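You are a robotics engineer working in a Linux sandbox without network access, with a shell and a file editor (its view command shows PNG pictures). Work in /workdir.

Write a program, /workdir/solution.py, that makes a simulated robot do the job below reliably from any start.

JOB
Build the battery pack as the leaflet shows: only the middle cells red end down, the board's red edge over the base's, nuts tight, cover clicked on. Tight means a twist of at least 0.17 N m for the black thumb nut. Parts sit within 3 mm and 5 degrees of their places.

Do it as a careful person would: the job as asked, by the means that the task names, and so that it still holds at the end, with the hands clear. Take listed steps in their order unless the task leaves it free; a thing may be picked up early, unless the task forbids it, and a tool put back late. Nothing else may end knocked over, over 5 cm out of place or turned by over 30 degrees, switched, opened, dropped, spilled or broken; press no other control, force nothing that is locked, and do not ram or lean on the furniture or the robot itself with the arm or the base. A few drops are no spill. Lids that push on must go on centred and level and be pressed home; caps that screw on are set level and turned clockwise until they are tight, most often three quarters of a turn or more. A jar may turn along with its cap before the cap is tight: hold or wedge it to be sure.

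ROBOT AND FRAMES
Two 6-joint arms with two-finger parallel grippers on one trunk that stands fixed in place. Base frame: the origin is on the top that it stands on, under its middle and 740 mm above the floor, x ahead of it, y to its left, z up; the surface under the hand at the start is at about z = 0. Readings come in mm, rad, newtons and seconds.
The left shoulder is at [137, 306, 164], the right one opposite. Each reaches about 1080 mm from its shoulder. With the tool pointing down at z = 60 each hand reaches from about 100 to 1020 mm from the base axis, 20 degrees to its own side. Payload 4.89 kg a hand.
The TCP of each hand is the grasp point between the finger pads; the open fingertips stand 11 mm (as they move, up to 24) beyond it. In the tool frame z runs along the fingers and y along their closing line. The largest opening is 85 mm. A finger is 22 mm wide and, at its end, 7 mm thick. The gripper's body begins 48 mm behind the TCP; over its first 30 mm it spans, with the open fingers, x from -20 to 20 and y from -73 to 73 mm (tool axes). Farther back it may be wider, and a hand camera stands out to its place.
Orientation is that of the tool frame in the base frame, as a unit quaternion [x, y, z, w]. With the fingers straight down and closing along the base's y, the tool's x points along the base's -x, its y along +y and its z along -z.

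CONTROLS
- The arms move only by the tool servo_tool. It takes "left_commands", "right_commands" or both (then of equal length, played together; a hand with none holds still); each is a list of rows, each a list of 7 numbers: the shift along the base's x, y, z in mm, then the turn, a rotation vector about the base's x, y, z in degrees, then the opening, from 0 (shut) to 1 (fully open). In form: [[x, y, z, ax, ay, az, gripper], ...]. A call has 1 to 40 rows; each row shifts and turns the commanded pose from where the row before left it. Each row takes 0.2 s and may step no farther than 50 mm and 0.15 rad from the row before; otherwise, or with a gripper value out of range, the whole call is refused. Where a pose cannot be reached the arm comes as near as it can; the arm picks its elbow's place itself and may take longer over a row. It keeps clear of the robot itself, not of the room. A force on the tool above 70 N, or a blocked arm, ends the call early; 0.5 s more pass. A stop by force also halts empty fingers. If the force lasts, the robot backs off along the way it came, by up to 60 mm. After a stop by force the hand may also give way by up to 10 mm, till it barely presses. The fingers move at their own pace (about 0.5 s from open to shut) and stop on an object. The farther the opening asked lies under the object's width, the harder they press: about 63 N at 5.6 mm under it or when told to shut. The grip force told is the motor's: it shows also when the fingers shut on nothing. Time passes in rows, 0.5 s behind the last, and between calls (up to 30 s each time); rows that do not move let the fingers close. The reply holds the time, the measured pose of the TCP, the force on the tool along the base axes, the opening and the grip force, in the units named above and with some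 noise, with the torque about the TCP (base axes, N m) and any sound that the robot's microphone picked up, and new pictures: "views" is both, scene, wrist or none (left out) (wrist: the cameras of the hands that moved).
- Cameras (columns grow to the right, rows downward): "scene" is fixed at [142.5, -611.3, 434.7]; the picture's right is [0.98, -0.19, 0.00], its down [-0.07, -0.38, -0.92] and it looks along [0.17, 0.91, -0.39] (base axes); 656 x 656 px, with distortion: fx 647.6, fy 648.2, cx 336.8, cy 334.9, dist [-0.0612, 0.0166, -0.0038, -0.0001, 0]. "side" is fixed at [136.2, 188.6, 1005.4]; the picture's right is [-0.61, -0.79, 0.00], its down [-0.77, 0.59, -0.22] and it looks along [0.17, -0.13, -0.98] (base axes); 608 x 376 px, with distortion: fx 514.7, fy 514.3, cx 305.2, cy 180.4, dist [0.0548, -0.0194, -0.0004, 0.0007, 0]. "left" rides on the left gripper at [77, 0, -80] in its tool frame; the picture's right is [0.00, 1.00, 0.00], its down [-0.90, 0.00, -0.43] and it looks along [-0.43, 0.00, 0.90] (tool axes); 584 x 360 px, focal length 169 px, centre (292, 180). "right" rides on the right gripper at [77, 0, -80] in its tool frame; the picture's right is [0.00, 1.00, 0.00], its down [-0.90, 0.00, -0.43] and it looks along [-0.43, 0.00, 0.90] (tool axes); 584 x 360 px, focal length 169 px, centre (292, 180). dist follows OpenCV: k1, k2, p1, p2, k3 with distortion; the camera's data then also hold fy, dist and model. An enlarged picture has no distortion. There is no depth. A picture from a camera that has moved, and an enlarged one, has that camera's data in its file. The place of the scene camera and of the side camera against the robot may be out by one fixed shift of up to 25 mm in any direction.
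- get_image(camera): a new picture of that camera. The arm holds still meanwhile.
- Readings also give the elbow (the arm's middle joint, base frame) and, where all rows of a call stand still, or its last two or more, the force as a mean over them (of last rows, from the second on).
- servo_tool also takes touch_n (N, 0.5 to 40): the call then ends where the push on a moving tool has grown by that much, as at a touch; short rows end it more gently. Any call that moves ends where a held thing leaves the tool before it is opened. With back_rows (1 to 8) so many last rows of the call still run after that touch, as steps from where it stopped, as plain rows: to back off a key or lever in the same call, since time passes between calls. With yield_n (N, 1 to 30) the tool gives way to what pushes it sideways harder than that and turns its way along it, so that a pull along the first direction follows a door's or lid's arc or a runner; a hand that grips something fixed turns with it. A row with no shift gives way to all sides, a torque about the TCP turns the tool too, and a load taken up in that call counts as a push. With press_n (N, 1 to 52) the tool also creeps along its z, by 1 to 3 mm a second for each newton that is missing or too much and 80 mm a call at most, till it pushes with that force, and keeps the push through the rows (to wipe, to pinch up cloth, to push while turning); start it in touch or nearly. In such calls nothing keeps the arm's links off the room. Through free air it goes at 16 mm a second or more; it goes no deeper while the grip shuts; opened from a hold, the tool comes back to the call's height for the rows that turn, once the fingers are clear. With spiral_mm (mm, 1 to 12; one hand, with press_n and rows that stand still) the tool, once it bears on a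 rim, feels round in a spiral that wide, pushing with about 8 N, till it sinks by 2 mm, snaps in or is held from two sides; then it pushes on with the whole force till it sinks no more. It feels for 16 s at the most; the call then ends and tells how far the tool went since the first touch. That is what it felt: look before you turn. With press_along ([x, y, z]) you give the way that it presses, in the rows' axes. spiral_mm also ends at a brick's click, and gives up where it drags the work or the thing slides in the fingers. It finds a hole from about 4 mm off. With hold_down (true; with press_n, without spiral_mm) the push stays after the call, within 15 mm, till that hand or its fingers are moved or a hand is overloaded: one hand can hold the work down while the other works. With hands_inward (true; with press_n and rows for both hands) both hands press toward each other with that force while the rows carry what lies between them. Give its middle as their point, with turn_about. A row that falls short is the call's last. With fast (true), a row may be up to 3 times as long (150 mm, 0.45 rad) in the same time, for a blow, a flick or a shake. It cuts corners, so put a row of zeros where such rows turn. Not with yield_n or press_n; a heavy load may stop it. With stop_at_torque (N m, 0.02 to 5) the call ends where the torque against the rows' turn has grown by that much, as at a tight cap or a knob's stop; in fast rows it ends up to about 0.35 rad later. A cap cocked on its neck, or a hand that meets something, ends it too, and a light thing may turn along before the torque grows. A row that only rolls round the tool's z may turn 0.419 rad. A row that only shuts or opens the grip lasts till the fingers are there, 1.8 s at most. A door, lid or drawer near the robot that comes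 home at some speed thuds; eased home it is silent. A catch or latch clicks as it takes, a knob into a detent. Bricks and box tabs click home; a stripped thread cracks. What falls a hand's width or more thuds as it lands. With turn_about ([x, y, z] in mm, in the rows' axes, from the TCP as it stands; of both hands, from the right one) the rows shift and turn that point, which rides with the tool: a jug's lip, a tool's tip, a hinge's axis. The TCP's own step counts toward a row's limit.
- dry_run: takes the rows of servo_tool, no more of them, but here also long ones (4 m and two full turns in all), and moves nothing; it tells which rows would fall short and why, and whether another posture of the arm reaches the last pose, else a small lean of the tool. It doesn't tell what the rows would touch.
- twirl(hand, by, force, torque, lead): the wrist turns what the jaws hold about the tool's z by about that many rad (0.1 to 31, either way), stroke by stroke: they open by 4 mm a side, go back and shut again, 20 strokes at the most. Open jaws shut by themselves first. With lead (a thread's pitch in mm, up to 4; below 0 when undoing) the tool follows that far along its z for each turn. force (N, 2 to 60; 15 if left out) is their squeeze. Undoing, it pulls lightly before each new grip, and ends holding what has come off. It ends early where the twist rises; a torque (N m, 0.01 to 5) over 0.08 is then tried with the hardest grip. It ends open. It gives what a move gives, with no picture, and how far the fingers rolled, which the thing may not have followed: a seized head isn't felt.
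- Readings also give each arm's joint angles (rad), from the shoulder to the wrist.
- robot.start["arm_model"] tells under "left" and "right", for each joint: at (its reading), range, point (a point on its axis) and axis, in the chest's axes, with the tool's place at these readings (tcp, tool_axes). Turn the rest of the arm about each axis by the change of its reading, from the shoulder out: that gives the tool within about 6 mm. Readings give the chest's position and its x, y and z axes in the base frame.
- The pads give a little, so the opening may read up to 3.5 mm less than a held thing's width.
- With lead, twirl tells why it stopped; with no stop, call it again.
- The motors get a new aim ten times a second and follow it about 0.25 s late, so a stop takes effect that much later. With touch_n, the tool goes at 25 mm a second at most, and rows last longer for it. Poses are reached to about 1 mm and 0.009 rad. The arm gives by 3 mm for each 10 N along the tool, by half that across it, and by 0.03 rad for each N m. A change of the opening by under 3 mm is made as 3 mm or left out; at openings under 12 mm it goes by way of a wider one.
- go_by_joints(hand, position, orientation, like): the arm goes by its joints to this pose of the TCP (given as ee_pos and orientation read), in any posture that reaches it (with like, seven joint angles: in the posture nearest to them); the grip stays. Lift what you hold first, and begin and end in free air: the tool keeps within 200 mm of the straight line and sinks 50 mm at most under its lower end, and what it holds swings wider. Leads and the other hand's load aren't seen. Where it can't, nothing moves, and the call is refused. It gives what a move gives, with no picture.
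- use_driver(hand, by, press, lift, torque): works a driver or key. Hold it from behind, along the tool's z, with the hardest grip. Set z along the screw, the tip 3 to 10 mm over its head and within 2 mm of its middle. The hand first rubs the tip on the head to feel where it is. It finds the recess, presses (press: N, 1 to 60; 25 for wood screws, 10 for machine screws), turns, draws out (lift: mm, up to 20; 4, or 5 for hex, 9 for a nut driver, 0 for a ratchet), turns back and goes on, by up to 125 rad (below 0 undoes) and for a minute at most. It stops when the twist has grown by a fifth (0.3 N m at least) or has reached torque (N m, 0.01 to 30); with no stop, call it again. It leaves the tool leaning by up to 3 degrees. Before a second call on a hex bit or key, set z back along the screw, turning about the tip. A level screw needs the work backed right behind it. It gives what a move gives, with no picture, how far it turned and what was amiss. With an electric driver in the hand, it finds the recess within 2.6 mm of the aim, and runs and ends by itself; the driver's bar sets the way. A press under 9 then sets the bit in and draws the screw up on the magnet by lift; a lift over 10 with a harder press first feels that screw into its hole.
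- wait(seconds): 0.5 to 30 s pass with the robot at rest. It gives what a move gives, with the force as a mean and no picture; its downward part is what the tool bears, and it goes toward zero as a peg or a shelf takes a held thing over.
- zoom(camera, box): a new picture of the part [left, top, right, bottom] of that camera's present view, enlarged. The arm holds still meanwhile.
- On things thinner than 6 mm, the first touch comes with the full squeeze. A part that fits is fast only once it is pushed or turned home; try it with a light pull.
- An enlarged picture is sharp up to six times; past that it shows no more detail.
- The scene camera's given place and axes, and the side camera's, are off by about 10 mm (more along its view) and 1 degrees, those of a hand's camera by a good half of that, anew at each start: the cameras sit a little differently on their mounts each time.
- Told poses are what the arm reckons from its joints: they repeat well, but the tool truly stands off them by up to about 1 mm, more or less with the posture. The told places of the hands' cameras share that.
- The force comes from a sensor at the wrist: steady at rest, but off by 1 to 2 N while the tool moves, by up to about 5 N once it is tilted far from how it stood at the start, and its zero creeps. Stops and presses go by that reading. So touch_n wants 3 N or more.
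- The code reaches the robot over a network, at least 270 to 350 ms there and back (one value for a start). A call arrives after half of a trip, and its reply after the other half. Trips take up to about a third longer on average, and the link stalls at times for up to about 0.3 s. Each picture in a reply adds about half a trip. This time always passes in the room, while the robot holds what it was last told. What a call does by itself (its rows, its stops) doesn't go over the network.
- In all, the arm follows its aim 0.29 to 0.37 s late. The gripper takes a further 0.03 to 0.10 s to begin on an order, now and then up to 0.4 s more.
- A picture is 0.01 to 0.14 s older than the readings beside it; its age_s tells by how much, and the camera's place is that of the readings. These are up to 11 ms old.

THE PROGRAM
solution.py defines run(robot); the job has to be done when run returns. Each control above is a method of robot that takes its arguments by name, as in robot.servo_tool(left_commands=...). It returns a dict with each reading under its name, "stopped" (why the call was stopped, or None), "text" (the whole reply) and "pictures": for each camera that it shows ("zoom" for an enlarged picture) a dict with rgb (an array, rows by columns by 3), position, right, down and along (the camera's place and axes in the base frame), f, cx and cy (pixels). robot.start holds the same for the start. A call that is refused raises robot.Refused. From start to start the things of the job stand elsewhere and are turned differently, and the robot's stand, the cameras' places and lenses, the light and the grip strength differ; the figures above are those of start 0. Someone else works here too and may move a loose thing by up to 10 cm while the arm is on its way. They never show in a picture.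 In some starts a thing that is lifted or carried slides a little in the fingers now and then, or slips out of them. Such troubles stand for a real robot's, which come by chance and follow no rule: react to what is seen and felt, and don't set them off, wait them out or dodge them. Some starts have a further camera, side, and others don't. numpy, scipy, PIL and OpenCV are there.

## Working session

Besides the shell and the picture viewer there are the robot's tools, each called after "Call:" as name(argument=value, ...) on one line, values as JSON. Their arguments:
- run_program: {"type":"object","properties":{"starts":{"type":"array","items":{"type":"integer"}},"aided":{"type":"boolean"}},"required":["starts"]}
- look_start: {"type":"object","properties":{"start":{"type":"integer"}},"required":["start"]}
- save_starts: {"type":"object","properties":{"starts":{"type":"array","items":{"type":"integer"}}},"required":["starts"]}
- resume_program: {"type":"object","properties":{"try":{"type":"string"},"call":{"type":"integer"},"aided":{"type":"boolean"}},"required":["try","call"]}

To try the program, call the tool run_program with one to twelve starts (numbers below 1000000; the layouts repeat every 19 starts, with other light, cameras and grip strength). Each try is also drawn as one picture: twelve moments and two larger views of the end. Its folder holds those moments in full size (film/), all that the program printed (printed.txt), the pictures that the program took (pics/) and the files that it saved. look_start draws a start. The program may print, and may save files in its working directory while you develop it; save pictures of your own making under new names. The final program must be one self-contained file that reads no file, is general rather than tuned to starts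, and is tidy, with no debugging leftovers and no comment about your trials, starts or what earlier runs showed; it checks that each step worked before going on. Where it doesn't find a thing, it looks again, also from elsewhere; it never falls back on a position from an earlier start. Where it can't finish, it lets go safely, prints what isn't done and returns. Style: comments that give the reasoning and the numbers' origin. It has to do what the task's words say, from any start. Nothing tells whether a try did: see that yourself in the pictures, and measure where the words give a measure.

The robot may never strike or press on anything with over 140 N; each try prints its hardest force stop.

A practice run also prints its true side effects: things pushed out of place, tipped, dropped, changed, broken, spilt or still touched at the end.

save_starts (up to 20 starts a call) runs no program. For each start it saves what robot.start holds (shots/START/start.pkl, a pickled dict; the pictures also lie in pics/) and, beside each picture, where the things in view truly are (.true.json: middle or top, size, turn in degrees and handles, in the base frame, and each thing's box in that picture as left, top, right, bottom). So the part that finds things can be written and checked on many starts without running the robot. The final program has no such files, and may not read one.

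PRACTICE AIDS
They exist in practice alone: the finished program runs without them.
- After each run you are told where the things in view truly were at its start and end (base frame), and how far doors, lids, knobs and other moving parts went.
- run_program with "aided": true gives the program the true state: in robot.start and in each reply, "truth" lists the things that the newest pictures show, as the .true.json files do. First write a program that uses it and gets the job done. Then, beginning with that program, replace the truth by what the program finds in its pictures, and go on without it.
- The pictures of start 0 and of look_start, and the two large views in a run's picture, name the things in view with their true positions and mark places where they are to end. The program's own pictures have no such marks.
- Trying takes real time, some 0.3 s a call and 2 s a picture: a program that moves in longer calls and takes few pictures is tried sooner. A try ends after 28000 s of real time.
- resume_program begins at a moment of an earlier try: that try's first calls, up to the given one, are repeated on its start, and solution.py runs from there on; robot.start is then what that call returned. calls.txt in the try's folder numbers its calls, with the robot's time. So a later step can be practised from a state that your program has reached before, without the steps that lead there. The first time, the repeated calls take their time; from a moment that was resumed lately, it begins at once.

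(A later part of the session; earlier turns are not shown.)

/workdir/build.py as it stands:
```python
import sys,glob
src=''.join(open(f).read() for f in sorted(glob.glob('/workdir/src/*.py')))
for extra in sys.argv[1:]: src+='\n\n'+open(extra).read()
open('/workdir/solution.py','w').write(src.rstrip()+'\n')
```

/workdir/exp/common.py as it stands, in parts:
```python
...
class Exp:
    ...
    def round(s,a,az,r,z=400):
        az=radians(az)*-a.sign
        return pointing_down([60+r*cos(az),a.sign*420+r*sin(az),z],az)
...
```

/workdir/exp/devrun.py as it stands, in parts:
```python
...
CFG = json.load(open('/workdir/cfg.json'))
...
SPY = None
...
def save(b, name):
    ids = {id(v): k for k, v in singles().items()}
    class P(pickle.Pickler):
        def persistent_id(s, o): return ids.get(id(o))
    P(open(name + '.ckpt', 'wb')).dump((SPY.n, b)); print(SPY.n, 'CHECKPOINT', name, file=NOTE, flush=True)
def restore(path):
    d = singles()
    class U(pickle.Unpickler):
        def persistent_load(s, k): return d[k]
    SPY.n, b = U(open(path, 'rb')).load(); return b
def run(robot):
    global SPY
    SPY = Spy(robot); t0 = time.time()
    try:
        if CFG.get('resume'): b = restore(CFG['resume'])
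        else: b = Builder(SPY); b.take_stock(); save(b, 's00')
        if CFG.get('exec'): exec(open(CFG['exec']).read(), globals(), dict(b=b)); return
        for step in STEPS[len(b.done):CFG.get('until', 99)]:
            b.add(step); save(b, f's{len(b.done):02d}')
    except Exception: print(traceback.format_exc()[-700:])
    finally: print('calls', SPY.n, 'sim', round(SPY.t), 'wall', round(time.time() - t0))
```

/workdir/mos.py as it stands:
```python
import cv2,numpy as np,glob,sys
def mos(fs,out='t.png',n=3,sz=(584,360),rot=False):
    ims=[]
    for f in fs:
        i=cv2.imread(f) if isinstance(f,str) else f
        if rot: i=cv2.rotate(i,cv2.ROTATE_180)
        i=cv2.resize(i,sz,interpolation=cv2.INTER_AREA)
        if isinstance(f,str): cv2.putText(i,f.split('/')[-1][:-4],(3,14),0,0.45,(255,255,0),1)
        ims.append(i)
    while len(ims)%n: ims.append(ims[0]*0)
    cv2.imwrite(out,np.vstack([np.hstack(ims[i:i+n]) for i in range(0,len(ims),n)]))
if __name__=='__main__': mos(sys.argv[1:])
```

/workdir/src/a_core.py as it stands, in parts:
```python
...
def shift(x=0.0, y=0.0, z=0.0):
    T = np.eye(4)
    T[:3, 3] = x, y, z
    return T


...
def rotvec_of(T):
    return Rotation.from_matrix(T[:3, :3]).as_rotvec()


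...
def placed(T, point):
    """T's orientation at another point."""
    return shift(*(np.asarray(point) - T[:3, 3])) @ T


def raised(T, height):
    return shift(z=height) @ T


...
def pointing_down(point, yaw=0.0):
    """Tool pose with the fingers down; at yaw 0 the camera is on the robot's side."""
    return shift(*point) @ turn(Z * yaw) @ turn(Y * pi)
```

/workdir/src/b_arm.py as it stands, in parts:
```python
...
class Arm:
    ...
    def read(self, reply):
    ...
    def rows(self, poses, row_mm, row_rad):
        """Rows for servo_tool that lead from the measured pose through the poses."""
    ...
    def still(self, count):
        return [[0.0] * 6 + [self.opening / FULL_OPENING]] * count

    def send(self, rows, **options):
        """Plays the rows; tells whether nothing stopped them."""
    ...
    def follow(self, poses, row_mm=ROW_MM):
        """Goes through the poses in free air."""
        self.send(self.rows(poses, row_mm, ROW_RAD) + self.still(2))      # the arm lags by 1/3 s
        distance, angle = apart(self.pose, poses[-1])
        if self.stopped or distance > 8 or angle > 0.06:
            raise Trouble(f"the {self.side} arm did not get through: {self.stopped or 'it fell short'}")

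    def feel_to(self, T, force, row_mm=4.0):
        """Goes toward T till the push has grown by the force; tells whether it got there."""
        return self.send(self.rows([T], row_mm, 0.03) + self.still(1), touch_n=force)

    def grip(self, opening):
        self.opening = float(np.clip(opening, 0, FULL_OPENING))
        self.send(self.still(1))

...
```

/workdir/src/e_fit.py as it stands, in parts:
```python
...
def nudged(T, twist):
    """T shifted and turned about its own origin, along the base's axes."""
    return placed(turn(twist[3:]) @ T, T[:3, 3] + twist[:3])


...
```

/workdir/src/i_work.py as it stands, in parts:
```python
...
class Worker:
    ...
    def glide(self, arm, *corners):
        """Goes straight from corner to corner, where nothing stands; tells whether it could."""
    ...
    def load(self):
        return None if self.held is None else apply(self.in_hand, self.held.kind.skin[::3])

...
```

```bash
cd /workdir && cat runs/014_start0/notes.txt; cut -c1-420 runs/014_start0/log.txt; python - <<'E'
from mos import mos
import glob
mos(sorted(glob.glob('runs/014_start0/n*.jpg')),'t.png',n=3)
E
```

```text
111 0s rejected right (False, False, False, False)
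111 0s rejected right (False, False, False, False)
114 142s chosen holder right 0 78 7.40 68 5.70
115 142s sight holder 1.00 0.94 at [342.4 245.7   0.2] d [ 0.33 -0.09  0.62] r [ 0.4  -0.17  0.05]
121 154s gripped holder 58.00 0.00 at [-0.3  0.1 23.9] d [-0.26  0.11  0.5 ] r [0.07 0.37 0.1 ]
126 163s sight base 0.92 0.68 at [252.4 118.1   0.4] d [-0.05 -0.36  0.17] r [-0.05 -0.19 -0.03]
129 167s in hand holder 0.97 0.00 at [251.2 118.8 103.5] d [-0.24  0.22  0.35] r [ 0.1   0.25 -0.06]
132 172s settled holder 0.00 0.00 at [252.  117.6 116.7] d [-0.65 -0.12  0.05] r [ 0.46  0.06 -0.13]
133 175s entry True 72.15 [ 0.4  0.2 -1.4]
134 181s down True 2.15 [ 0.3  0.  -1.1]
135 183s touch False 0.55 [-0.3 -0.3 -0.8]
136 186s pressed 0.35 [-4.4  0.1 12.9] right joints allow a turn about the tool's z of: [3.665, -2.269]
139 190s sight pack 0.82 0.54 at [252.8 118.9   0.4] d [ 0.41  0.82 -0.06] r [0.59 0.11 0.09]
139 CHECKPOINT s01
142 197s chosen cell right 0 30 6.80 28 6.00
143 197s sight cell 0.73 0.81 at [223.8 -45.5   6.4] d [-0.49 -0.71  1.03] r [-0.46  0.07 -0.  ]
149 209s gripped cell 18.40 0.00 at [ 0.7 -0.8 74.8] d [ 0.74 -0.78  0.31] r [ 0.05  0.23 -0.2 ]
154 216s sight pack 0.71 0.65 at [252.8 118.4   0.8] d [-0.01 -0.49  0.45] r [-0.2   0.73  0.14]
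157 219s in hand cell 0.73 0.00 at [233.2 141.4 101.5] d [-1.89 -0.16  0.49] r [ 0.45 -0.54 -0.01]
160 226s settled cell 0.00 0.00 at [233.9 139.6 111. ] d [-0.45 -0.2   0.56] r [ 0.03 -0.12 -0.17]
161 228s entry True 13.56 [-0.6  0.4  0.1]
162 230s down True 3.26 [-0.4  0.1 -0.6]
163 233s touch False -0.34 [ 0.4 -0.5  0.5]
164 235s pressed -3.04 [-3.  -2.5 24.4] right joints allow a turn about the tool's z of: [3.665, -2.269]
112 0s dry_run {'right_commands': '8 rows sum [-107.37  195.58 -246.62   -0.58    0.48   34.47] g78.0'} => every row is in reach
113 0s dry_run {'right_commands': '15 rows sum [-196.88   68.33 -232.96   -0.54    0.24  -53.59] g78.0'} => every row is in reach
114 142s servo_tool {'right_commands': '15 rows sum [-107.37  195.58 -191.62   -0.58    0.48   34.47] g78.0'} => right_ee_pos: [342.4, 245.7, 78.6] | right_wrist_force: [0.7, 0.5, -0.9] | right_moment: [-0.06, 0.08, 0.01] | right_grip_width: 78.0 | right joints allow a turn about the tool's z of: [5.236, -0.698]
115 142s zoom {'camera': 'right', 'box': [193, 115, 404, 245]} => 
116 144s servo_tool {'right_commands': '1 rows sum [0. 0. 0. 0. 0. 0.] g78.0'} => right_ee_pos: [342.4, 245.7, 78.7] | right_wrist_force: [0.6, 0.3, -0.7] | right_moment: [-0.03, 0.06, 0.0] | right_grip_width: 78.0 | right joints allow a turn about the tool's z of: [5.236, -0.698]
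117 147s servo_tool {'right_commands': '9 rows sum [ -0.1   -0.07 -38.62   0.67  -0.46  -0.1 ] g78.0', 'touch_n': 8} => right_ee_pos: [342.4, 245.4, 40.2] | right_wrist_force: [0.4, 0.7, -0.4] | right_moment: [-0.1, 0.05, 0.0] | right_grip_width: 78.0 | right joints allow a turn about the tool's z of: [5.236, -0.698]
118 149s servo_tool {'right_commands': '6 rows sum [ -0.1    0.23 -13.6   -0.04   0.2   -0.1 ] g78.0', 'touch_n': 6} => right_ee_pos: [342.3, 245.7, 26.3] | right_wrist_force: [0.2, -0.7, -0.3] | right_moment: [0.1, 0.02, 0.0] | right_grip_width: 78.0 | right joints allow a turn about the tool's z of: [5.236, -0.698]
119 151s servo_tool {'right_commands': '2 rows sum [-0.   -0.07 -2.7  -0.04  0.2  -0.1 ] g78.0', 'touch_n': 6} => right_ee_pos: [342.5, 245.6, 23.8] | right_wrist_force: [0.3, 0.7, -0.4] | right_moment: [-0.1, 0.04, 0.0] | right_grip_width: 78.0 | right joints allow a turn about the tool's z of: [5.236, -0.698]
120 152s servo_tool {'right_commands': '1 rows sum [0. 0. 0. 0. 0. 0.] g49.0'} => right_ee_pos: [342.6, 245.8, 24.1] | right_wrist_force: [-0.3, -0.1, 1.0] | right_moment: [-0.11, 0.1, 0.0] | right_grip_width: 58.0 | right joints allow a turn about the tool's z of: [5.236, -0.698]
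121 154s servo_tool {'right_commands': '2 rows sum [0. 0. 0. 0. 0. 0.] g49.0'} => right_ee_pos: [342.7, 245.8, 24.1] | right_wrist_force: [-0.3, 0.5, 0.1] | right_moment: [-0.08, -0.04, 0.0] | right_grip_width: 58.0 | right joints allow a turn about the tool's z of: [5.236, -0.698]
122 155s servo_tool {'right_commands': '3 rows sum [ 0.  0.  4. -0. -0. -0.] g49.0'} => right_ee_pos: [342.5, 245.7, 27.9] | right_wrist_force: [0.0, -0.1, -0.8] | right_moment: [0.02, -0.02, 0.0] | right_grip_width: 58.0 | right joints allow a turn about the tool's z of: [5.236, -0.698]
123 158s servo_tool {'right_commands': '6 rows sum [-0.2  -0.07 50.7   0.09 -0.25 -0.1 ] g49.0'} => right_ee_pos: [342.2, 245.3, 78.4] | right_wrist_force: [-0.1, -0.4, -1.6] | right_moment: [0.04, -0.02, 0.0] | right_grip_width: 58.0 | right joints allow a turn about the tool's z of: [5.236, -0.698]
124 158s dry_run {'right_commands': '6 rows sum [-99.84 -32.22  48.85  -0.32  -0.09 -88.22] g49.0'} => every row is in reach
125 163s servo_tool {'right_commands': '17 rows sum [-99.84 -32.22  48.85  -0.32  -0.09 -88.22] g49.0'} => right_ee_pos: [243.0, 213.3, 127.1] | right_wrist_force: [0.8, 0.5, -1.4] | right_moment: [-0.06, 0.08, 0.0] | right_grip_width: 58.0 | right joints allow a turn about the tool's z of: [3.491, -2.443]
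126 163s zoom {'camera': 'right', 'box': [166, 0, 432, 164]} => 
127 163s dry_run {'right_commands': '4 rows sum [  9.35 -95.     0.71   0.36  -0.21   0.27] g49.0'} => every row is in reach
128 167s servo_tool {'right_commands': '8 rows sum [  9.35 -95.     0.71   0.36  -0.21   0.27] g49.0'} => right_ee_pos: [251.4, 118.4, 127.7] | right_wrist_force: [-0.4, 0.5, -1.3] | right_moment: [-0.07, -0.05, 0.02] | right_grip_width: 58.0 | right joints allow a turn about the tool's z of: [3.665, -2.269]
129 167s zoom {'camera': 'right', 'box': [171, 128, 435, 291]} => 
130 169s servo_tool {'right_commands': '3 rows sum [ 1.25 -0.68 -5.05  0.1   0.21  0.13] g49.0'} => right_ee_pos: [253.0, 117.4, 122.8] | right_wrist_force: [0.0, 0.1, -1.3] | right_moment: [-0.01, 0.0, 0.02] | right_grip_width: 58.0 | right joints allow a turn about the tool's z of: [3.665, -2.269]
131 171s servo_tool {'right_commands': '3 rows sum [-0.35  0.32 -3.15  0.1   0.21  0.13] g49.0'} => right_ee_pos: [253.1, 117.5, 119.9] | right_wrist_force: [0.4, 0.2, -0.4] | right_moment: [-0.01, 0.05, 0.0] | right_grip_width: 58.0 | right joints allow a turn about the tool's z of: [3.665, -2.269]
132 172s servo_tool {'right_commands': '3 rows sum [-0.45  0.22 -3.25  0.12 -0.28 -0.28] g49.0'} => right_ee_pos: [252.0, 117.6, 116.7] | right_wrist_force: [-0.1, -0.2, -1.2] | right_moment: [0.04, -0.01, 0.02] | right_grip_width: 58.0 | right joints allow a turn about the tool's z of: [3.665, -2.269]
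133 175s servo_tool {'right_commands': '9 rows sum [ 0.65  0.12 -7.05 -0.46 -0.06  0.13] g49.0', 'touch_n': 5} => right_ee_pos: [252.4, 117.4, 109.8] | right_wrist_force: [0.4, 0.2, -1.4] | right_moment: [-0.03, 0.07, 0.0] | right_grip_width: 58.0 | right joints allow a turn about the tool's z of: [3.665, -2.269]
134 181s servo_tool {'right_commands': '25 rows sum [  0.     0.   -69.15  -0.    -0.    -0.  ] g49.0', 'touch_n': 8} => right_ee_pos: [252.8, 117.5, 39.8] | right_wrist_force: [0.3, 0.0, -1.1] | right_moment: [0.02, 0.06, 0.02] | right_grip_width: 58.0 | right joints allow a turn about the tool's z of: [3.665, -2.269]
135 183s servo_tool {'right_commands': '8 rows sum [ 0.    0.   -6.15 -0.   -0.   -0.  ] g49.0', 'touch_n': 6} => right_ee_pos: [253.1, 118.2, 38.2] | right_wrist_force: [-0.3, -0.3, -0.8] | right_moment: [0.09, -0.04, -0.01] | right_grip_width: 58.0 | right joints allow a turn about the tool's z of: [3.665, -2.269] | stopped in row 7 (right hand): the force on the tool changed by as much as was asked; the commanded 
136 186s servo_tool {'right_commands': '5 rows sum [0. 0. 0. 0. 0. 0.] g49.0', 'press_n': 15, 'press_along': [0, 0, -1]} => right_ee_pos: [253.3, 118.5, 38.0] | right_wrist_force: [-4.4, 0.1, 12.9] | right_moment: [-0.02, -0.33, 0.03] | right_grip_width: 58.0 | right joints allow a turn about the tool's z of: [3.665, -2.269]
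137 187s servo_tool {'right_commands': '1 rows sum [0. 0. 0. 0. 0. 0.] g68.0'} => right_ee_pos: [253.3, 118.2, 37.9] | right_wrist_force: [0.3, -0.6, -0.6] | right_moment: [0.07, 0.03, -0.01] | right_grip_width: 68.4 | right joints allow a turn about the tool's z of: [3.665, -2.269]
138 190s servo_tool {'right_commands': '8 rows sum [ 0.  0. 55. -0. -0. -0.] g68.0'} => right_ee_pos: [253.1, 117.6, 87.3] | right_wrist_force: [0.7, 0.1, -0.8] | right_moment: [0.0, 0.1, 0.01] | right_grip_width: 68.4 | right joints allow a turn about the tool's z of: [3.665, -2.269]
139 190s zoom {'camera': 'right', 'box': [148, 103, 452, 291]} => 
140 190s dry_run {'right_commands': '6 rows sum [ -29.46 -162.49   -7.43    0.25   -0.45   -2.89] g30.0'} => every row is in reach
141 190s dry_run {'right_commands': '11 rows sum [-20.24  22.84   0.72   0.46   0.02  -0.12] g30.0'} => every row is in reach
142 197s servo_tool {'right_commands': '11 rows sum [ -29.46 -162.49   47.57    0.25   -0.45   -2.89] g30.0'} => right_ee_pos: [223.7, -44.6, 135.2] | right_wrist_force: [0.4, 0.0, -0.4] | right_moment: [-0.01, 0.04, 0.01] | right_grip_width: 30.4 | right joints allow a turn about the tool's z of: [3.84, -2.269]
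143 197s zoom {'camera': 'right', 'box': [250, 147, 348, 207]} => 
144 199s servo_tool {'right_commands': '1 rows sum [0. 0. 0. 0. 0. 0.] g30.0'} => right_ee_pos: [223.7, -44.5, 135.2] | right_wrist_force: [0.5, 0.0, -0.5] | right_moment: [-0.01, 0.05, 0.01] | right_grip_width: 30.4 | right joints allow a turn about the tool's z of: [3.84, -2.269]
145 201s servo_tool {'right_commands': '8 rows sum [ -0.45  -0.5  -31.74  -0.31   0.02   0.19] g30.0', 'touch_n': 8} => right_ee_pos: [223.4, -45.7, 103.6] | right_wrist_force: [-0.1, -0.4, 0.1] | right_moment: [0.06, -0.04, 0.03] | right_grip_width: 30.4 | right joints allow a turn about the tool's z of: [3.84, -2.269]
146 204s servo_tool {'right_commands': '8 rows sum [ -0.15   0.7  -19.7   -0.08   0.43  -0.29] g30.0', 'touch_n': 6} => right_ee_pos: [223.5, -44.7, 83.9] | right_wrist_force: [-0.5, 0.1, -0.7] | right_moment: [-0.01, -0.09, 0.02] | right_grip_width: 30.4 | right joints allow a turn about the tool's z of: [3.84, -2.269]
147 206s servo_tool {'right_commands': '3 rows sum [-0.25 -0.3  -3.    0.19 -0.29  0.11] g30.0', 'touch_n': 6} => right_ee_pos: [222.5, -44.5, 81.2] | right_wrist_force: [0.3, 0.0, -0.7] | right_moment: [-0.01, 0.04, 0.02] | right_grip_width: 30.4 | right joints allow a turn about the tool's z of: [3.84, -2.269]
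148 207s servo_tool {'right_commands': '1 rows sum [0. 0. 0. 0. 0. 0.] g9.0'} => right_ee_pos: [222.5, -44.6, 81.2] | right_wrist_force: [-0.2, -0.2, -0.3] | right_moment: [0.01, 0.01, 0.0] | right_grip_width: 18.4 | right joints allow a turn about the tool's z of: [3.84, -2.269]
149 209s servo_tool {'right_commands': '2 rows sum [0. 0. 0. 0. 0. 0.] g9.0'} => right_ee_pos: [222.5, -44.6, 81.2] | right_wrist_force: [-0.5, 0.0, -0.3] | right_moment: [0.01, -0.05, 0.0] | right_grip_width: 18.4 | right joints allow a turn about the tool's z of: [3.84, -2.269]
150 210s servo_tool {'right_commands': '3 rows sum [ 0.  0.  4.  0.  0. -0.] g9.0'} => right_ee_pos: [222.5, -44.7, 84.2] | right_wrist_force: [-0.5, 0.3, -1.0] | right_moment: [-0.04, -0.08, 0.01] | right_grip_width: 18.4 | right joints allow a turn about the tool's z of: [3.84, -2.269]
151 212s servo_tool {'right_commands': '6 rows sum [ 0.75 -0.3  51.7  -0.23 -0.06  0.2 ] g9.0'} => right_ee_pos: [223.7, -45.7, 136.4] | right_wrist_force: [0.1, 0.8, -1.1] | right_moment: [-0.11, -0.01, 0.01] | right_grip_width: 18.4 | right joints allow a turn about the tool's z of: [3.84, -2.269]
152 212s dry_run {'right_commands': '5 rows sum [  9.16 186.14  39.8    0.78   0.2    2.48] g9.0'} => every row is in reach
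153 216s servo_tool {'right_commands': '10 rows sum [  9.16 186.14  39.8    0.78   0.2    2.48] g9.0'} => right_ee_pos: [232.2, 140.5, 176.3] | right_wrist_force: [0.3, -0.1, -1.2] | right_moment: [0.03, 0.04, -0.01] | right_grip_width: 18.4 | right joints allow a turn about the tool's z of: [3.665, -2.269]
154 216s zoom {'camera': 'right', 'box': [179, 77, 391, 208]} => 
155 216s dry_run {'right_commands': '3 rows sum [ 1.72 -0.3   0.53 -0.25  1.22  0.18] g9.0'} => every row is in reach
156 219s servo_tool {'right_commands': '5 rows sum [ 1.72 -0.3   0.53 -0.25  1.22  0.18] g9.0'} => right_ee_pos: [234.3, 140.0, 176.8] | right_wrist_force: [0.1, 0.4, -1.3] | right_moment: [-0.04, 0.02, 0.01] | right_grip_width: 18.4 | right joints allow a turn about the tool's z of: [3.665, -2.269]
157 219s zoom {'camera': 'right', 'box': [235, 163, 366, 244]} => 
158 222s servo_tool {'right_commands': '7 rows sum [  0.05  -0.2  -60.36  -0.68   0.24   0.18] g9.0'} => right_ee_pos: [234.2, 139.6, 116.5] | right_wrist_force: [-0.7, -0.1, 0.0] | right_moment: [0.02, -0.1, 0.0] | right_grip_width: 18.4 | right joints allow a turn about the tool's z of: [3.665, -2.269]
159 224s servo_tool {'right_commands': '3 rows sum [ 0.15  0.2  -3.06 -0.03  0.11 -0.31] g9.0'} => right_ee_pos: [234.5, 140.5, 113.0] | right_wrist_force: [-0.3, 0.0, -1.0] | right_moment: [0.0, -0.04, 0.03] | right_grip_width: 18.4 | right joints allow a turn about the tool's z of: [3.665, -2.269]
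160 226s servo_tool {'right_commands': '3 rows sum [-0.15 -0.7  -2.56  0.47 -0.02  0.17] g9.0'} => right_ee_pos: [233.9, 139.6, 111.0] | right_wrist_force: [-0.3, 0.2, -0.7] | right_moment: [-0.02, -0.05, 0.02] | right_grip_width: 18.4 | right joints allow a turn about the tool's z of: [3.665, -2.269]
161 228s servo_tool {'right_commands': '9 rows sum [ 0.45  0.2  -7.56 -0.03  0.12  0.17] g9.0', 'touch_n': 5} => right_ee_pos: [235.1, 139.4, 103.0] | right_wrist_force: [-0.6, 0.4, 0.1] | right_moment: [0.01, 0.02, 0.0] | right_grip_width: 18.4 | right joints allow a turn about the tool's z of: [3.665, -2.269]
162 230s servo_tool {'right_commands': '5 rows sum [  0.     0.   -10.56  -0.     0.     0.  ] g9.0', 'touch_n': 8} => right_ee_pos: [234.7, 139.5, 92.7] | right_wrist_force: [-0.4, 0.1, -0.6] | right_moment: [0.03, -0.01, -0.01] | right_grip_width: 18.4 | right joints allow a turn about the tool's z of: [3.665, -2.269]
163 233s servo_tool {'right_commands': '9 rows sum [ 0.    0.   -7.26 -0.    0.    0.  ] g9.0', 'touch_n': 6} => right_ee_pos: [234.9, 139.7, 89.1] | right_wrist_force: [0.4, -0.5, 0.5] | right_moment: [0.06, 0.06, 0.01] | right_grip_width: 18.4 | right joints allow a turn about the tool's z of: [3.665, -2.269] | stopped in row 9 (right hand): the force on the tool changed by as much as was asked; the commanded pose 
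164 235s servo_tool {'right_commands': '5 rows sum [0. 0. 0. 0. 0. 0.] g9.0', 'press_n': 30, 'press_along': [0, 0, -1]} => right_ee_pos: [235.2, 141.4, 86.4] | right_wrist_force: [-3.0, -2.5, 24.4] | right_moment: [0.04, 0.11, 0.01] | right_grip_width: 18.4 | right joints allow a turn about the tool's z of: [3.665, -2.269]
165 237s servo_tool {'right_commands': '1 rows sum [0. 0. 0. 0. 0. 0.] g28.0'} => right_ee_pos: [235.1, 141.3, 86.3] | right_wrist_force: [0.4, -0.4, -0.5] | right_moment: [0.08, 0.05, 0.01] | right_grip_width: 27.6 | right joints allow a turn about the tool's z of: [3.665, -2.269]
166 240s servo_tool {'right_commands': '8 rows sum [ 0.  0. 55. -0. -0.  0.] g28.0'} => right_ee_pos: [234.6, 139.2, 130.2] | right_wrist_force: [0.4, -0.1, -0.5] | right_moment: [0.04, 0.06, -0.02] | right_grip_width: 27.6 | right joints allow a turn about the tool's z of: [3.665, -2.269]
```

View /workdir/t.png

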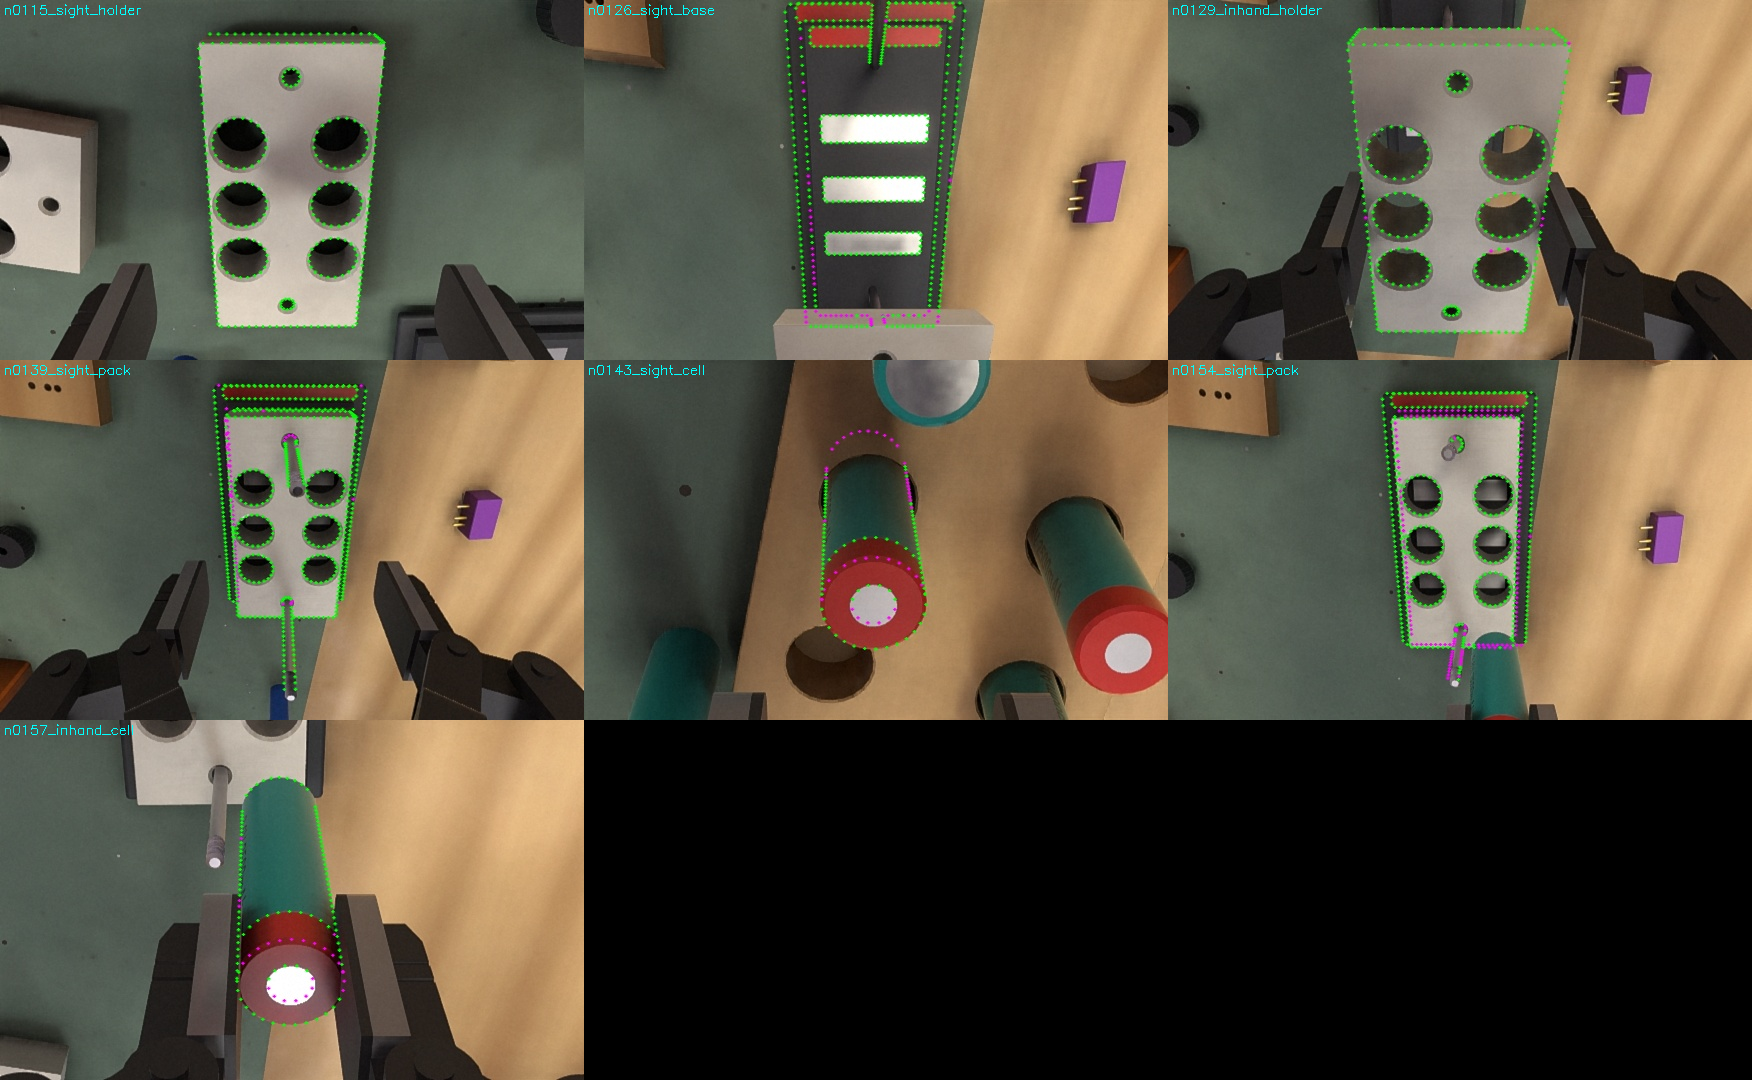

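```bash
cd /workdir && grep -h "^135 " runs/014_start0/log.txt | cut -c330-; cat > exp/e1.py <<'E'
a=b.arm
b.glide(a,pointing_down([300,0,300],0.5))
rng=np.random.default_rng(0);rec=[]
for blk,(dz,n,st,rot,touch) in enumerate([(-4,1,2,0,0),(-4,2,2,0,0),(-4,4,2,0,0),(-8,2,2,0,0),(-4,2,5,0,0),(-4,2,2,.2,0),(-4,2,1,0,1),(-4,2,3,0,1),(0,1,3,0,0)]):
    b.glide(a,pointing_down([300,0,300],0.5));c=a.pose.copy()
    for i in range(16):
        d=np.r_[rng.uniform(-.5,.5,2)*(i>3),dz,rng.uniform(-rot,rot,3)]
        a.send([[*map(float,d/n),1.0]]*n+a.still(st),**(dict(touch_n=6) if touch else {}))
        c=nudged(c,np.r_[d[:3],np.radians(d[3:])])
        rec.append((blk,*d,*(a.pose[:3,3]-c[:3,3]),*np.degrees(rotvec_of(a.pose@inv(c))),*a.q))
np.save('rec.npy',rec)
E
echo '{"exec":"/workdir/exp/e1.py","resume":"/workdir/runs/013_start0/s00.ckpt"}' > cfg.json; sed -i "s/globals(), dict(b=b))/dict(globals(), b=b))/" exp/devrun.py; python build.py exp/devrun.py
```

```text
n row 7 (right hand): the force on the tool changed by as much as was asked; the commanded pose now lies on the row's line, as far along as the tool got
```

Call:
resume_program(try="013_start0", call=111)

```text
start 0: the program ran to its end; ended at 446 s after 164 calls; force stops 0; side effects: none; picture: runs/015_start0/film.png
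truly, at the start (base frame, mm): battery pack base middle [252.0, 118.0, 44.0], turned -84.0 degrees; cell holder middle [342.0, 246.0, 9.0], turned -176.0 degrees; cell holder middle [341.0, 380.0, 9.0], turned 83.0 degrees; teal cell middle [178.0, -38.0, 38.0], turned 82.0 degrees; teal cell middle [184.0, 3.0, 38.0], turned 152.0 degrees; teal cell middle [177.0, -157.0, 32.0], turned -12.0 degrees; teal cell middle [266.0, 12.0, 32.0], turned -156.0 degrees; teal cell middle [217.0, -86.0, 38.0], turned 2.0 degrees; teal cell middle [223.0, -45.0, 38.0], turned 72.0 degrees; blue spacer middle [238.0, 287.0, 15.0], turned 85.0 degrees; blue spacer middle [306.0, -117.0, 15.0], turned 15.0 degrees; green contact board middle [452.0, -39.0, 16.0], turned 176.0 degrees; black thumb nut middle [418.0, 160.0, 8.0], turned 79.0 degrees; black thumb nut middle [478.0, 221.0, 8.0], turned -55.0 degrees; yellow blade fuse middle [346.0, -25.0, 3.0], turned -99.0 degrees; purple balance module middle [145.0, 109.0, 7.0], turned 10.0 degrees
truly, at the end (base frame, mm): battery pack base middle [252.0, 118.0, 44.0], turned -84.0 degrees; cell holder middle [342.0, 246.0, 9.0], turned -176.0 degrees; cell holder middle [341.0, 380.0, 9.0], turned 83.0 degrees; teal cell middle [178.0, -38.0, 38.0], turned 82.0 degrees; teal cell middle [184.0, 3.0, 38.0], turned 152.0 degrees; teal cell middle [177.0, -157.0, 32.0], turned -12.0 degrees; teal cell middle [266.0, 12.0, 32.0], turned -156.0 degrees; teal cell middle [217.0, -86.0, 38.0], turned 2.0 degrees; teal cell middle [223.0, -45.0, 38.0], turned 72.0 degrees; blue spacer middle [238.0, 287.0, 15.0], turned 85.0 degrees; blue spacer middle [306.0, -117.0, 15.0], turned 15.0 degrees; green contact board middle [452.0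, -39.0, 16.0], turned 176.0 degrees; black thumb nut middle [418.0, 160.0, 8.0], turned 79.0 degrees; black thumb nut middle [478.0, 221.0, 8.0], turned -55.0 degrees; yellow blade fuse middle [346.0, -25.0, 3.0], turned -99.0 degrees; purple balance module middle [145.0, 109.0, 7.0], turned 10.0 degrees
calls 275 sim 446 wall 161
```

```bash
cd /workdir && python - <<'E'
import numpy as np
np.set_printoptions(precision=2,suppress=True,linewidth=200)
r=np.load('runs/015_start0/rec.npy')
for b in range(9):
    x=r[r[:,0]==b];print(b,'sd',x[2:,7:13].std(0))
    if b in(0,2,3,5,8):
        for j,n in((1,'dx'),(7,'ex'),(2,'dy'),(8,'ey'),(9,'ez'),(10,'rx'),(11,'ry')): print('  ',n,x[:,j])
E
```

```text
0 sd [0.27 0.29 0.17 0.   0.   0.  ]
   dx [ 0.    0.    0.   -0.   -0.47 -0.12  0.19 -0.19  0.07  0.39  0.29 -0.35 -0.1   0.17  0.13 -0.07]
   ex [ 0.1   0.1   0.3   0.1   0.47 -0.01  0.2   0.49  0.52 -0.27  0.64 -0.11  0.09 -0.19  0.38  0.26]
   dy [-0.    0.   -0.    0.   -0.38  0.5  -0.11 -0.01 -0.18 -0.27 -0.26 -0.05 -0.3  -0.3   0.43  0.12]
   ey [0.6  0.7  0.6  0.7  0.08 0.88 0.59 0.6  0.78 0.05 0.12 0.47 0.67 1.07 0.54 0.32]
   ez [-0.4 -0.2 -0.1 -0.4 -0.1 -0.1  0.  -0.1 -0.1  0.  -0.3 -0.2 -0.1  0.  -0.4 -0.6]
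   rx [0. 0. 0. 0. 0. 0. 0. 0. 0. 0. 0. 0. 0. 0. 0. 0.]
   ry [-0. -0. -0. -0. -0. -0. -0. -0. -0. -0. -0. -0. -0. -0. -0. -0.]
1 sd [0.25 0.29 0.23 0.   0.   0.  ]
2 sd [0.3  0.26 0.22 0.   0.   0.  ]
   dx [-0.   -0.   -0.    0.    0.36 -0.33 -0.31  0.07 -0.18  0.1  -0.32 -0.1   0.42  0.13  0.21  0.08]
   ex [ 0.1   0.    0.    0.   -0.36  0.07  0.38  0.01  0.29  0.28 -0.39 -0.29 -0.5  -0.64 -0.25 -0.13]
   dy [-0.   -0.    0.    0.   -0.25 -0.1   0.03 -0.49 -0.31  0.46 -0.11  0.37 -0.37 -0.   -0.04 -0.3 ]
   ey [-0.1   0.    0.   -0.2   0.05  0.36  0.13 -0.08 -0.76 -0.03  0.29 -0.09  0.19  0.09 -0.07  0.03]
   ez [ 0.  -0.3  0.1 -0.5 -0.6 -0.6 -0.5 -0.3 -0.4 -0.5 -0.4  0.  -0.3  0.  -0.5 -0.3]
   rx [0. 0. 0. 0. 0. 0. 0. 0. 0. 0. 0. 0. 0. 0. 0. 0.]
   ry [-0. -0. -0. -0. -0. -0. -0. -0. -0. -0. -0. -0. -0. -0. -0. -0.]
3 sd [0.2  0.22 0.24 0.   0.   0.  ]
   dx [-0.    0.   -0.   -0.    0.3  -0.08  0.24  0.48  0.    0.2  -0.11  0.09  0.4   0.33 -0.33 -0.37]
   ex [ 0.1  -0.2  -0.1  -0.4  -0.5  -0.32 -0.56 -0.34 -0.15 -0.15 -0.44 -0.43 -0.72 -0.35 -0.82 -0.35]
   dy [ 0.    0.   -0.    0.   -0.18  0.04  0.35  0.34  0.25 -0.21 -0.43 -0.38  0.08  0.03 -0.11  0.23]
   ey [ 0.1  -0.1   0.2   0.1   0.18  0.24 -0.32  0.24 -0.01  0.39 -0.28  0.2   0.41 -0.12  0.29  0.06]
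   ez [ 0.7  0.2  0.3  0.3  0.1  0.9  0.4  0.4 -0.   0.7  0.3  0.6  0.2  0.7  0.3  0.6]
   rx [-0. -0. -0. -0. -0. -0. -0. -0. -0. -0. -0. -0. -0. -0. -0. -0.]
   ry [0. 0. 0. 0. 0. 0. 0. 0. 0. 0. 0. 0. 0. 0. 0. 0.]
4 sd [0.28 0.31 0.25 0.   0.   0.  ]
5 sd [0.26 0.25 0.25 0.17 0.13 0.15]
   dx [-0.    0.    0.    0.    0.03  0.04 -0.09  0.02  0.2   0.34  0.21  0.06  0.39  0.11 -0.28  0.27]
   ex [-0.1   0.    0.    0.4   0.17  0.04  0.12 -0.1  -0.19  0.36  0.15  0.29 -0.3   0.39  0.67  0.4 ]
   dy [ 0.   -0.    0.    0.   -0.27  0.17  0.11 -0.04 -0.3  -0.01  0.34  0.44 -0.45 -0.31 -0.42  0.32]
   ey [-0.2   0.3   0.    0.1   0.27 -0.3  -0.41 -0.18  0.13  0.04 -0.3  -0.04 -0.39 -0.48  0.35 -0.17]
   ez [ 0.3 -0.1 -0.1 -0.1  0.4 -0.3  0.1  0.3  0.6 -0.3  0.1  0.1  0.4  0.   0.2  0. ]
   rx [ 0.16  0.03  0.31  0.15  0.04 -0.06  0.36  0.44  0.26  0.27  0.2   0.24  0.36  0.51  0.49  0.54]
   ry [0.2  0.33 0.3  0.25 0.38 0.54 0.39 0.5  0.43 0.53 0.11 0.24 0.19 0.19 0.31 0.39]
6 sd [0.29 0.22 0.24 0.   0.   0.  ]
7 sd [0.28 0.28 0.2  0.   0.   0.  ]
8 sd [0.46 0.37 0.16 0.   0.   0.  ]
   dx [-0.    0.   -0.    0.    0.47 -0.13  0.46 -0.47 -0.17 -0.41 -0.35 -0.23  0.34 -0.3   0.36  0.22]
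   ex [ 0.    0.    0.    0.   -0.47 -0.34  0.4   0.87  0.14  0.55  0.9   1.13  0.49  0.79  0.43  0.62]
   dy [-0.    0.   -0.   -0.   -0.43 -0.12 -0.04  0.17 -0.25  0.24 -0.27  0.26 -0.49  0.43 -0.03  0.41]
   ey [ 0.1   0.1   0.1   0.1   0.53  0.65  0.69  0.52  0.78  0.64  0.91  0.66  0.14 -0.29 -0.25  0.24]
   ez [ 0.   0.   0.   0.   0.   0.  -0.3 -0.3 -0.3 -0.3 -0.3 -0.3 -0.4 -0.4 -0.4 -0.4]
   rx [-0. -0. -0. -0. -0. -0. -0. -0. -0. -0. -0. -0. -0. -0. -0. -0.]
   ry [-0. -0. -0. -0. -0. -0. -0. -0. -0. -0. -0. -0. -0. -0. -0. -0.]
```

```bash
cd /workdir
cat > exp/e1.py <<'E'
a=b.arm
a.grip(0)
T=placed(a.pose,[*(b.pack.pose@shift(12,0,0))[:2,3],31+24.5+6])
a.follow([T],10)
def p(t): print(t,a.pose[2,3].round(1),a.force[2],a.stopped)
a.feel_to(raised(T,-12),5,1);p('touch')
a.send(a.still(5),press_n=30,press_along=[0,0,-1]);p('press')
a.read(b.robot.wait(seconds=1));p('wait')
a.send(a.still(3));p('still')
for i in range(7): a.follow([raised(a.pose,2)]);p('up2')
a.feel_to(raised(T,-12),5,1);p('touch')
a.send(a.still(10),press_n=30);p('press')
a.send(a.still(3));p('still')
for i in range(3): a.follow([raised(a.pose,2)]);p('up2')
a.send(a.rows([raised(a.pose,20)],5,1)+a.still(2));p('up20')
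a.feel_to(raised(T,-30),30,1);p('touch30')
a.send(a.still(3));p('still')
for i in range(3): a.follow([raised(a.pose,2)]);p('up2')
a.feel_to(raised(T,-30),40,.5);p('touch40')
print(a.text)
E
echo '{"exec":"/workdir/exp/e1.py","resume":"/workdir/runs/014_start0/s01.ckpt"}' > cfg.json; python build.py exp/devrun.py
```

```text
(no output)
```

Call:
resume_program(try="014_start0", call=28)

```text
start 0: the program ran to its end; ended at 112 s after 27 calls; force stops 1, the hardest at 81 N; side effects: pack base is still touched; picture: runs/016_start0/film.png
truly, at the start (base frame, mm): battery pack base middle [252.0, 118.0, 44.0], turned -84.0 degrees; cell holder middle [342.0, 246.0, 9.0], turned -176.0 degrees; cell holder middle [341.0, 380.0, 9.0], turned 83.0 degrees; teal cell middle [178.0, -38.0, 38.0], turned 82.0 degrees; teal cell middle [184.0, 3.0, 38.0], turned 152.0 degrees; teal cell middle [177.0, -157.0, 32.0], turned -12.0 degrees; teal cell middle [266.0, 12.0, 32.0], turned -156.0 degrees; teal cell middle [217.0, -86.0, 38.0], turned 2.0 degrees; teal cell middle [223.0, -45.0, 38.0], turned 72.0 degrees; blue spacer middle [238.0, 287.0, 15.0], turned 85.0 degrees; blue spacer middle [306.0, -117.0, 15.0], turned 15.0 degrees; green contact board middle [452.0, -39.0, 16.0], turned 176.0 degrees; black thumb nut middle [418.0, 160.0, 8.0], turned 79.0 degrees; black thumb nut middle [478.0, 221.0, 8.0], turned -55.0 degrees; yellow blade fuse middle [346.0, -25.0, 3.0], turned -99.0 degrees; purple balance module middle [145.0, 109.0, 7.0], turned 10.0 degrees
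truly, at the end (base frame, mm): battery pack base middle [251.0, 107.0, 44.0], turned -78.0 degrees; cell holder middle [342.0, 246.0, 9.0], turned -176.0 degrees; cell holder middle [341.0, 380.0, 9.0], turned 83.0 degrees; teal cell middle [178.0, -38.0, 38.0], turned 82.0 degrees; teal cell middle [184.0, 3.0, 38.0], turned 152.0 degrees; teal cell middle [177.0, -157.0, 32.0], turned -12.0 degrees; teal cell middle [266.0, 12.0, 32.0], turned -156.0 degrees; teal cell middle [217.0, -86.0, 38.0], turned 2.0 degrees; teal cell middle [223.0, -45.0, 38.0], turned 72.0 degrees; blue spacer middle [238.0, 287.0, 15.0], turned 85.0 degrees; blue spacer middle [306.0, -117.0, 15.0], turned 15.0 degrees; green contact board middle [452.0, -39.0, 16.0], turned 176.0 degrees; black thumb nut middle [418.0, 160.0, 8.0], turned 79.0 degrees; black thumb nut middle [478.0, 221.0, 8.0], turned -55.0 degrees; yellow blade fuse middle [346.0, -25.0, 3.0], turned -99.0 degrees; purple balance module middle [145.0, 109.0, 7.0], turned 10.0 degrees
touch 60.8 -0.2 stopped in row 8 (right hand): the force on the tool changed by as much as was asked; the commanded pose now lies on the row's line, as far along as the tool got
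press 51.7 25.0 None
wait 51.6 25.0 None
still 51.6 24.5 None
up2 51.4 18.9 None
up2 51.7 14.9 None
up2 51.9 12.2 None
up2 52.0 8.0 None
up2 52.2 4.0 None
up2 53.8 2.3 None
up2 55.3 0.4 None
touch 54.8 0.4 stopped in row 5 (right hand): the force on the tool changed by as much as was asked; the commanded pose now lies on the row's line, as far along as the tool got
press 47.6 32.9 None
still 47.7 1.8 stopped in row 3 (right hand): the force on the tool passed its limit at 81 N (the readings are from after the stop); the commanded pose is now the measured one
up2 49.9 -0.3 None
up2 51.8 -1.1 None
up2 53.8 -0.6 None
up20 73.6 -0.5 None
touch30 47.8 0.4 stopped in row 39 (right hand): the force on the tool changed by as much as was asked; the commanded pose now lies on the row's line, as far along as the tool got
still 48.2 1.5 None
up2 49.8 -0.3 None
up2 51.8 -0.5 None
up2 53.9 -0.8 None
touch40 47.8 1.8 stopped in row 39 (right hand): the force on the tool changed by as much as was asked; the commanded pose now lies on the row's line, as far along as the tool got
time_s: 111.5
left_ee_pos: [320.2, 379.3, 269.9]
left_orientation: [0.965, 0.26, 0.0, -0.001]
left_wrist_force: [-0.4, -0.3, -0.3]
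left_moment: [0.04, -0.07, 0.0]
left_grip_width: 85.2
left_grasp_force: 0.0
left_joint angles: [-0.377, -0.672, 0.0, 2.203, 1.531, 1.573, -2.991]
left_elbow: [-184.1, 315.9, 496.9]
right_ee_pos: [254.4, 108.1, 47.8]
right_orientation: [-0.166, 0.986, 0.002, 0.003]
right_wrist_force: [-0.6, 1.2, 1.8]
right_moment: [-0.17, -0.04, -0.02]
right_grip_width: 0.0
right_grasp_force: 49.8
right_joint angles: [0.977, 0.386, 0.0, 1.943, 2.334, 1.573, 0.644]
right_elbow: [143.2, -284.2, 557.9]
right joints allow a turn about the tool's z of: [2.269, -3.665]
chest position: [0.1, -0.0, 164.0]
chest axes: [[1.0, 0.0, 0.0], [0.0, 1.0, 0.0], [0.0, 0.0, 1.0]]
stops so far: 1, the hardest at 81 N
stopped in row 39 (right hand): the force on the tool changed by as much as was asked; the commanded pose now lies on the row's line, as far along as the tool got
calls 166 sim 112 wall 63
```

```bash
cd /workdir; wc -l runs/014_start0/calls.txt; head -3 runs/014_start0/calls.txt; sed -n '109,114p;137,141p' runs/014_start0/calls.txt; cat cfg.json; ls runs | tail -5; grep CHECK runs/014_start0/notes.txt
```

```text
166 runs/014_start0/calls.txt
1 0.2 s zoom
2 0.9 s zoom
3 1.4 s zoom
109 134.0 s dry_run
110 136.3 s servo_tool
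111 136.6 s zoom
112 137.8 s dry_run
113 138.2 s dry_run
114 142.4 s servo_tool
137 187.4 s servo_tool
138 190.1 s servo_tool
139 190.4 s zoom
140 193.2 s dry_run
141 193.5 s dry_run
{"exec":"/workdir/exp/e1.py","resume":"/workdir/runs/014_start0/s01.ckpt"}
012_start37
013_start0
014_start0
015_start0
016_start0
139 CHECKPOINT s01
```

```bash
cd /workdir
python - <<'E'
p='exp/devrun.py';s=open(p).read()
s=s.replace("""        if CFG.get('resume'): b = restore(CFG['resume'])
""","""        if CFG.get('resume'):
            b = restore(CFG['resume']); r = SPY.wait(seconds=0.5)
            assert all(norm(a.pose[:3, 3] - r[a.side + '_ee_pos']) < 2 for a in b.arms), 'checkpoint does not match'
""")
open(p,'w').write(s)
E
python build.py exp/devrun.py
```

```text
(no output)
```

Call:
resume_program(try="014_start0", call=139)

```text
start 0: the program ran to its end; ended at 257 s after 28 calls; force stops 0; side effects: pack holder0 is still touched; picture: runs/017_start0/film.png
truly, at the start (base frame, mm): battery pack base middle [252.0, 118.0, 44.0], turned -84.0 degrees; cell holder middle [342.0, 246.0, 9.0], turned -176.0 degrees; cell holder middle [341.0, 380.0, 9.0], turned 83.0 degrees; teal cell middle [178.0, -38.0, 38.0], turned 82.0 degrees; teal cell middle [184.0, 3.0, 38.0], turned 152.0 degrees; teal cell middle [177.0, -157.0, 32.0], turned -12.0 degrees; teal cell middle [266.0, 12.0, 32.0], turned -156.0 degrees; teal cell middle [217.0, -86.0, 38.0], turned 2.0 degrees; teal cell middle [223.0, -45.0, 38.0], turned 72.0 degrees; blue spacer middle [238.0, 287.0, 15.0], turned 85.0 degrees; blue spacer middle [306.0, -117.0, 15.0], turned 15.0 degrees; green contact board middle [452.0, -39.0, 16.0], turned 176.0 degrees; black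 thumb nut middle [418.0, 160.0, 8.0], turned 79.0 degrees; black thumb nut middle [478.0, 221.0, 8.0], turned -55.0 degrees; yellow blade fuse middle [346.0, -25.0, 3.0], turned -99.0 degrees; purple balance module middle [145.0, 109.0, 7.0], turned 10.0 degrees
truly, at the end (base frame, mm): battery pack base middle [253.0, 118.0, 44.0], turned -84.0 degrees; cell holder middle [253.0, 119.0, 23.0], turned 96.0 degrees; cell holder middle [341.0, 380.0, 9.0], turned 83.0 degrees; teal cell middle [178.0, -38.0, 38.0], turned 82.0 degrees; teal cell middle [184.0, 3.0, 38.0], turned 152.0 degrees; teal cell middle [177.0, -157.0, 32.0], turned -12.0 degrees; teal cell middle [266.0, 12.0, 32.0], turned -156.0 degrees; teal cell middle [217.0, -86.0, 38.0], turned 2.0 degrees; teal cell middle [223.0, -45.0, 38.0], turned 72.0 degrees; blue spacer middle [238.0, 287.0, 15.0], turned 85.0 degrees; blue spacer middle [306.0, -117.0, 15.0], turned 15.0 degrees; green contact board middle [452.0, -39.0, 16.0], turned 176.0 degrees; black thumb nut middle [418.0, 160.0, 8.0], turned 79.0 degrees; black thumb nut middle [478.0, 221.0, 8.0], turned -55.0 degrees; yellow blade fuse middle [346.0, -25.0, 3.0], turned -99.0 degrees; purple balance module middle [145.0, 109.0, 7.0], turned 10.0 degrees
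touch 56.2 0.5 stopped in row 10 (right hand): the force on the tool changed by as much as was asked; the commanded pose now lies on the row's line, as far along as the tool got
press 56.1 30.4 None
wait 56.1 30.3 None
still 56.1 30.2 None
up2 56.1 23.0 None
up2 56.1 20.3 None
up2 56.1 15.6 None
up2 56.1 10.5 None
up2 56.1 5.3 None
up2 56.2 0.3 None
up2 58.1 -0.4 None
touch 55.9 0.0 stopped in row 5 (right hand): the force on the tool changed by as much as was asked; the commanded pose now lies on the row's line, as far along as the tool got
press 55.8 31.9 None
still 55.8 32.4 None
up2 55.8 24.8 None
up2 55.8 22.2 None
up2 55.8 17.4 None
up20 69.0 -0.5 None
touch30 56.1 0.5 stopped in row 27 (right hand): the force on the tool changed by as much as was asked; the commanded pose now lies on the row's line, as far along as the tool got
still 56.1 -0.6 None
up2 58.2 -1.1 None
up2 60.0 -1.0 None
up2 62.1 -0.8 None
touch40 56.0 62.2 None
time_s: 257.3
left_ee_pos: [127.7, 130.0, 702.2]
left_orientation: [0.993, -0.116, 0.001, 0.001]
left_wrist_force: [-0.4, 0.7, -0.3]
left_moment: [-0.09, -0.06, -0.01]
left_grip_width: 85.2
left_grasp_force: 0.0
left_joint angles: [0.873, -0.002, 0.0, 0.44, 0.44, 1.571, -2.501]
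left_elbow: [54.1, 415.9, 589.0]
right_ee_pos: [254.3, 106.9, 56.0]
right_orientation: [0.746, -0.666, 0.001, 0.0]
right_wrist_force: [-9.9, -16.1, 62.2]
right_moment: [-0.39, 0.19, -0.02]
right_grip_width: 0.0
right_grasp_force: 52.7
right_joint angles: [0.977, 0.372, 0.0, 1.932, 2.304, 1.573, -0.705]
right_elbow: [140.1, -287.9, 559.9]
right joints allow a turn about the tool's z of: [3.665, -2.269]
chest position: [0.0, -0.0, 164.0]
chest axes: [[1.0, 0.0, 0.0005], [0.0, 1.0, 0.0002], [-0.0005, -0.0002, 1.0]]
calls 167 sim 257 wall 233
```

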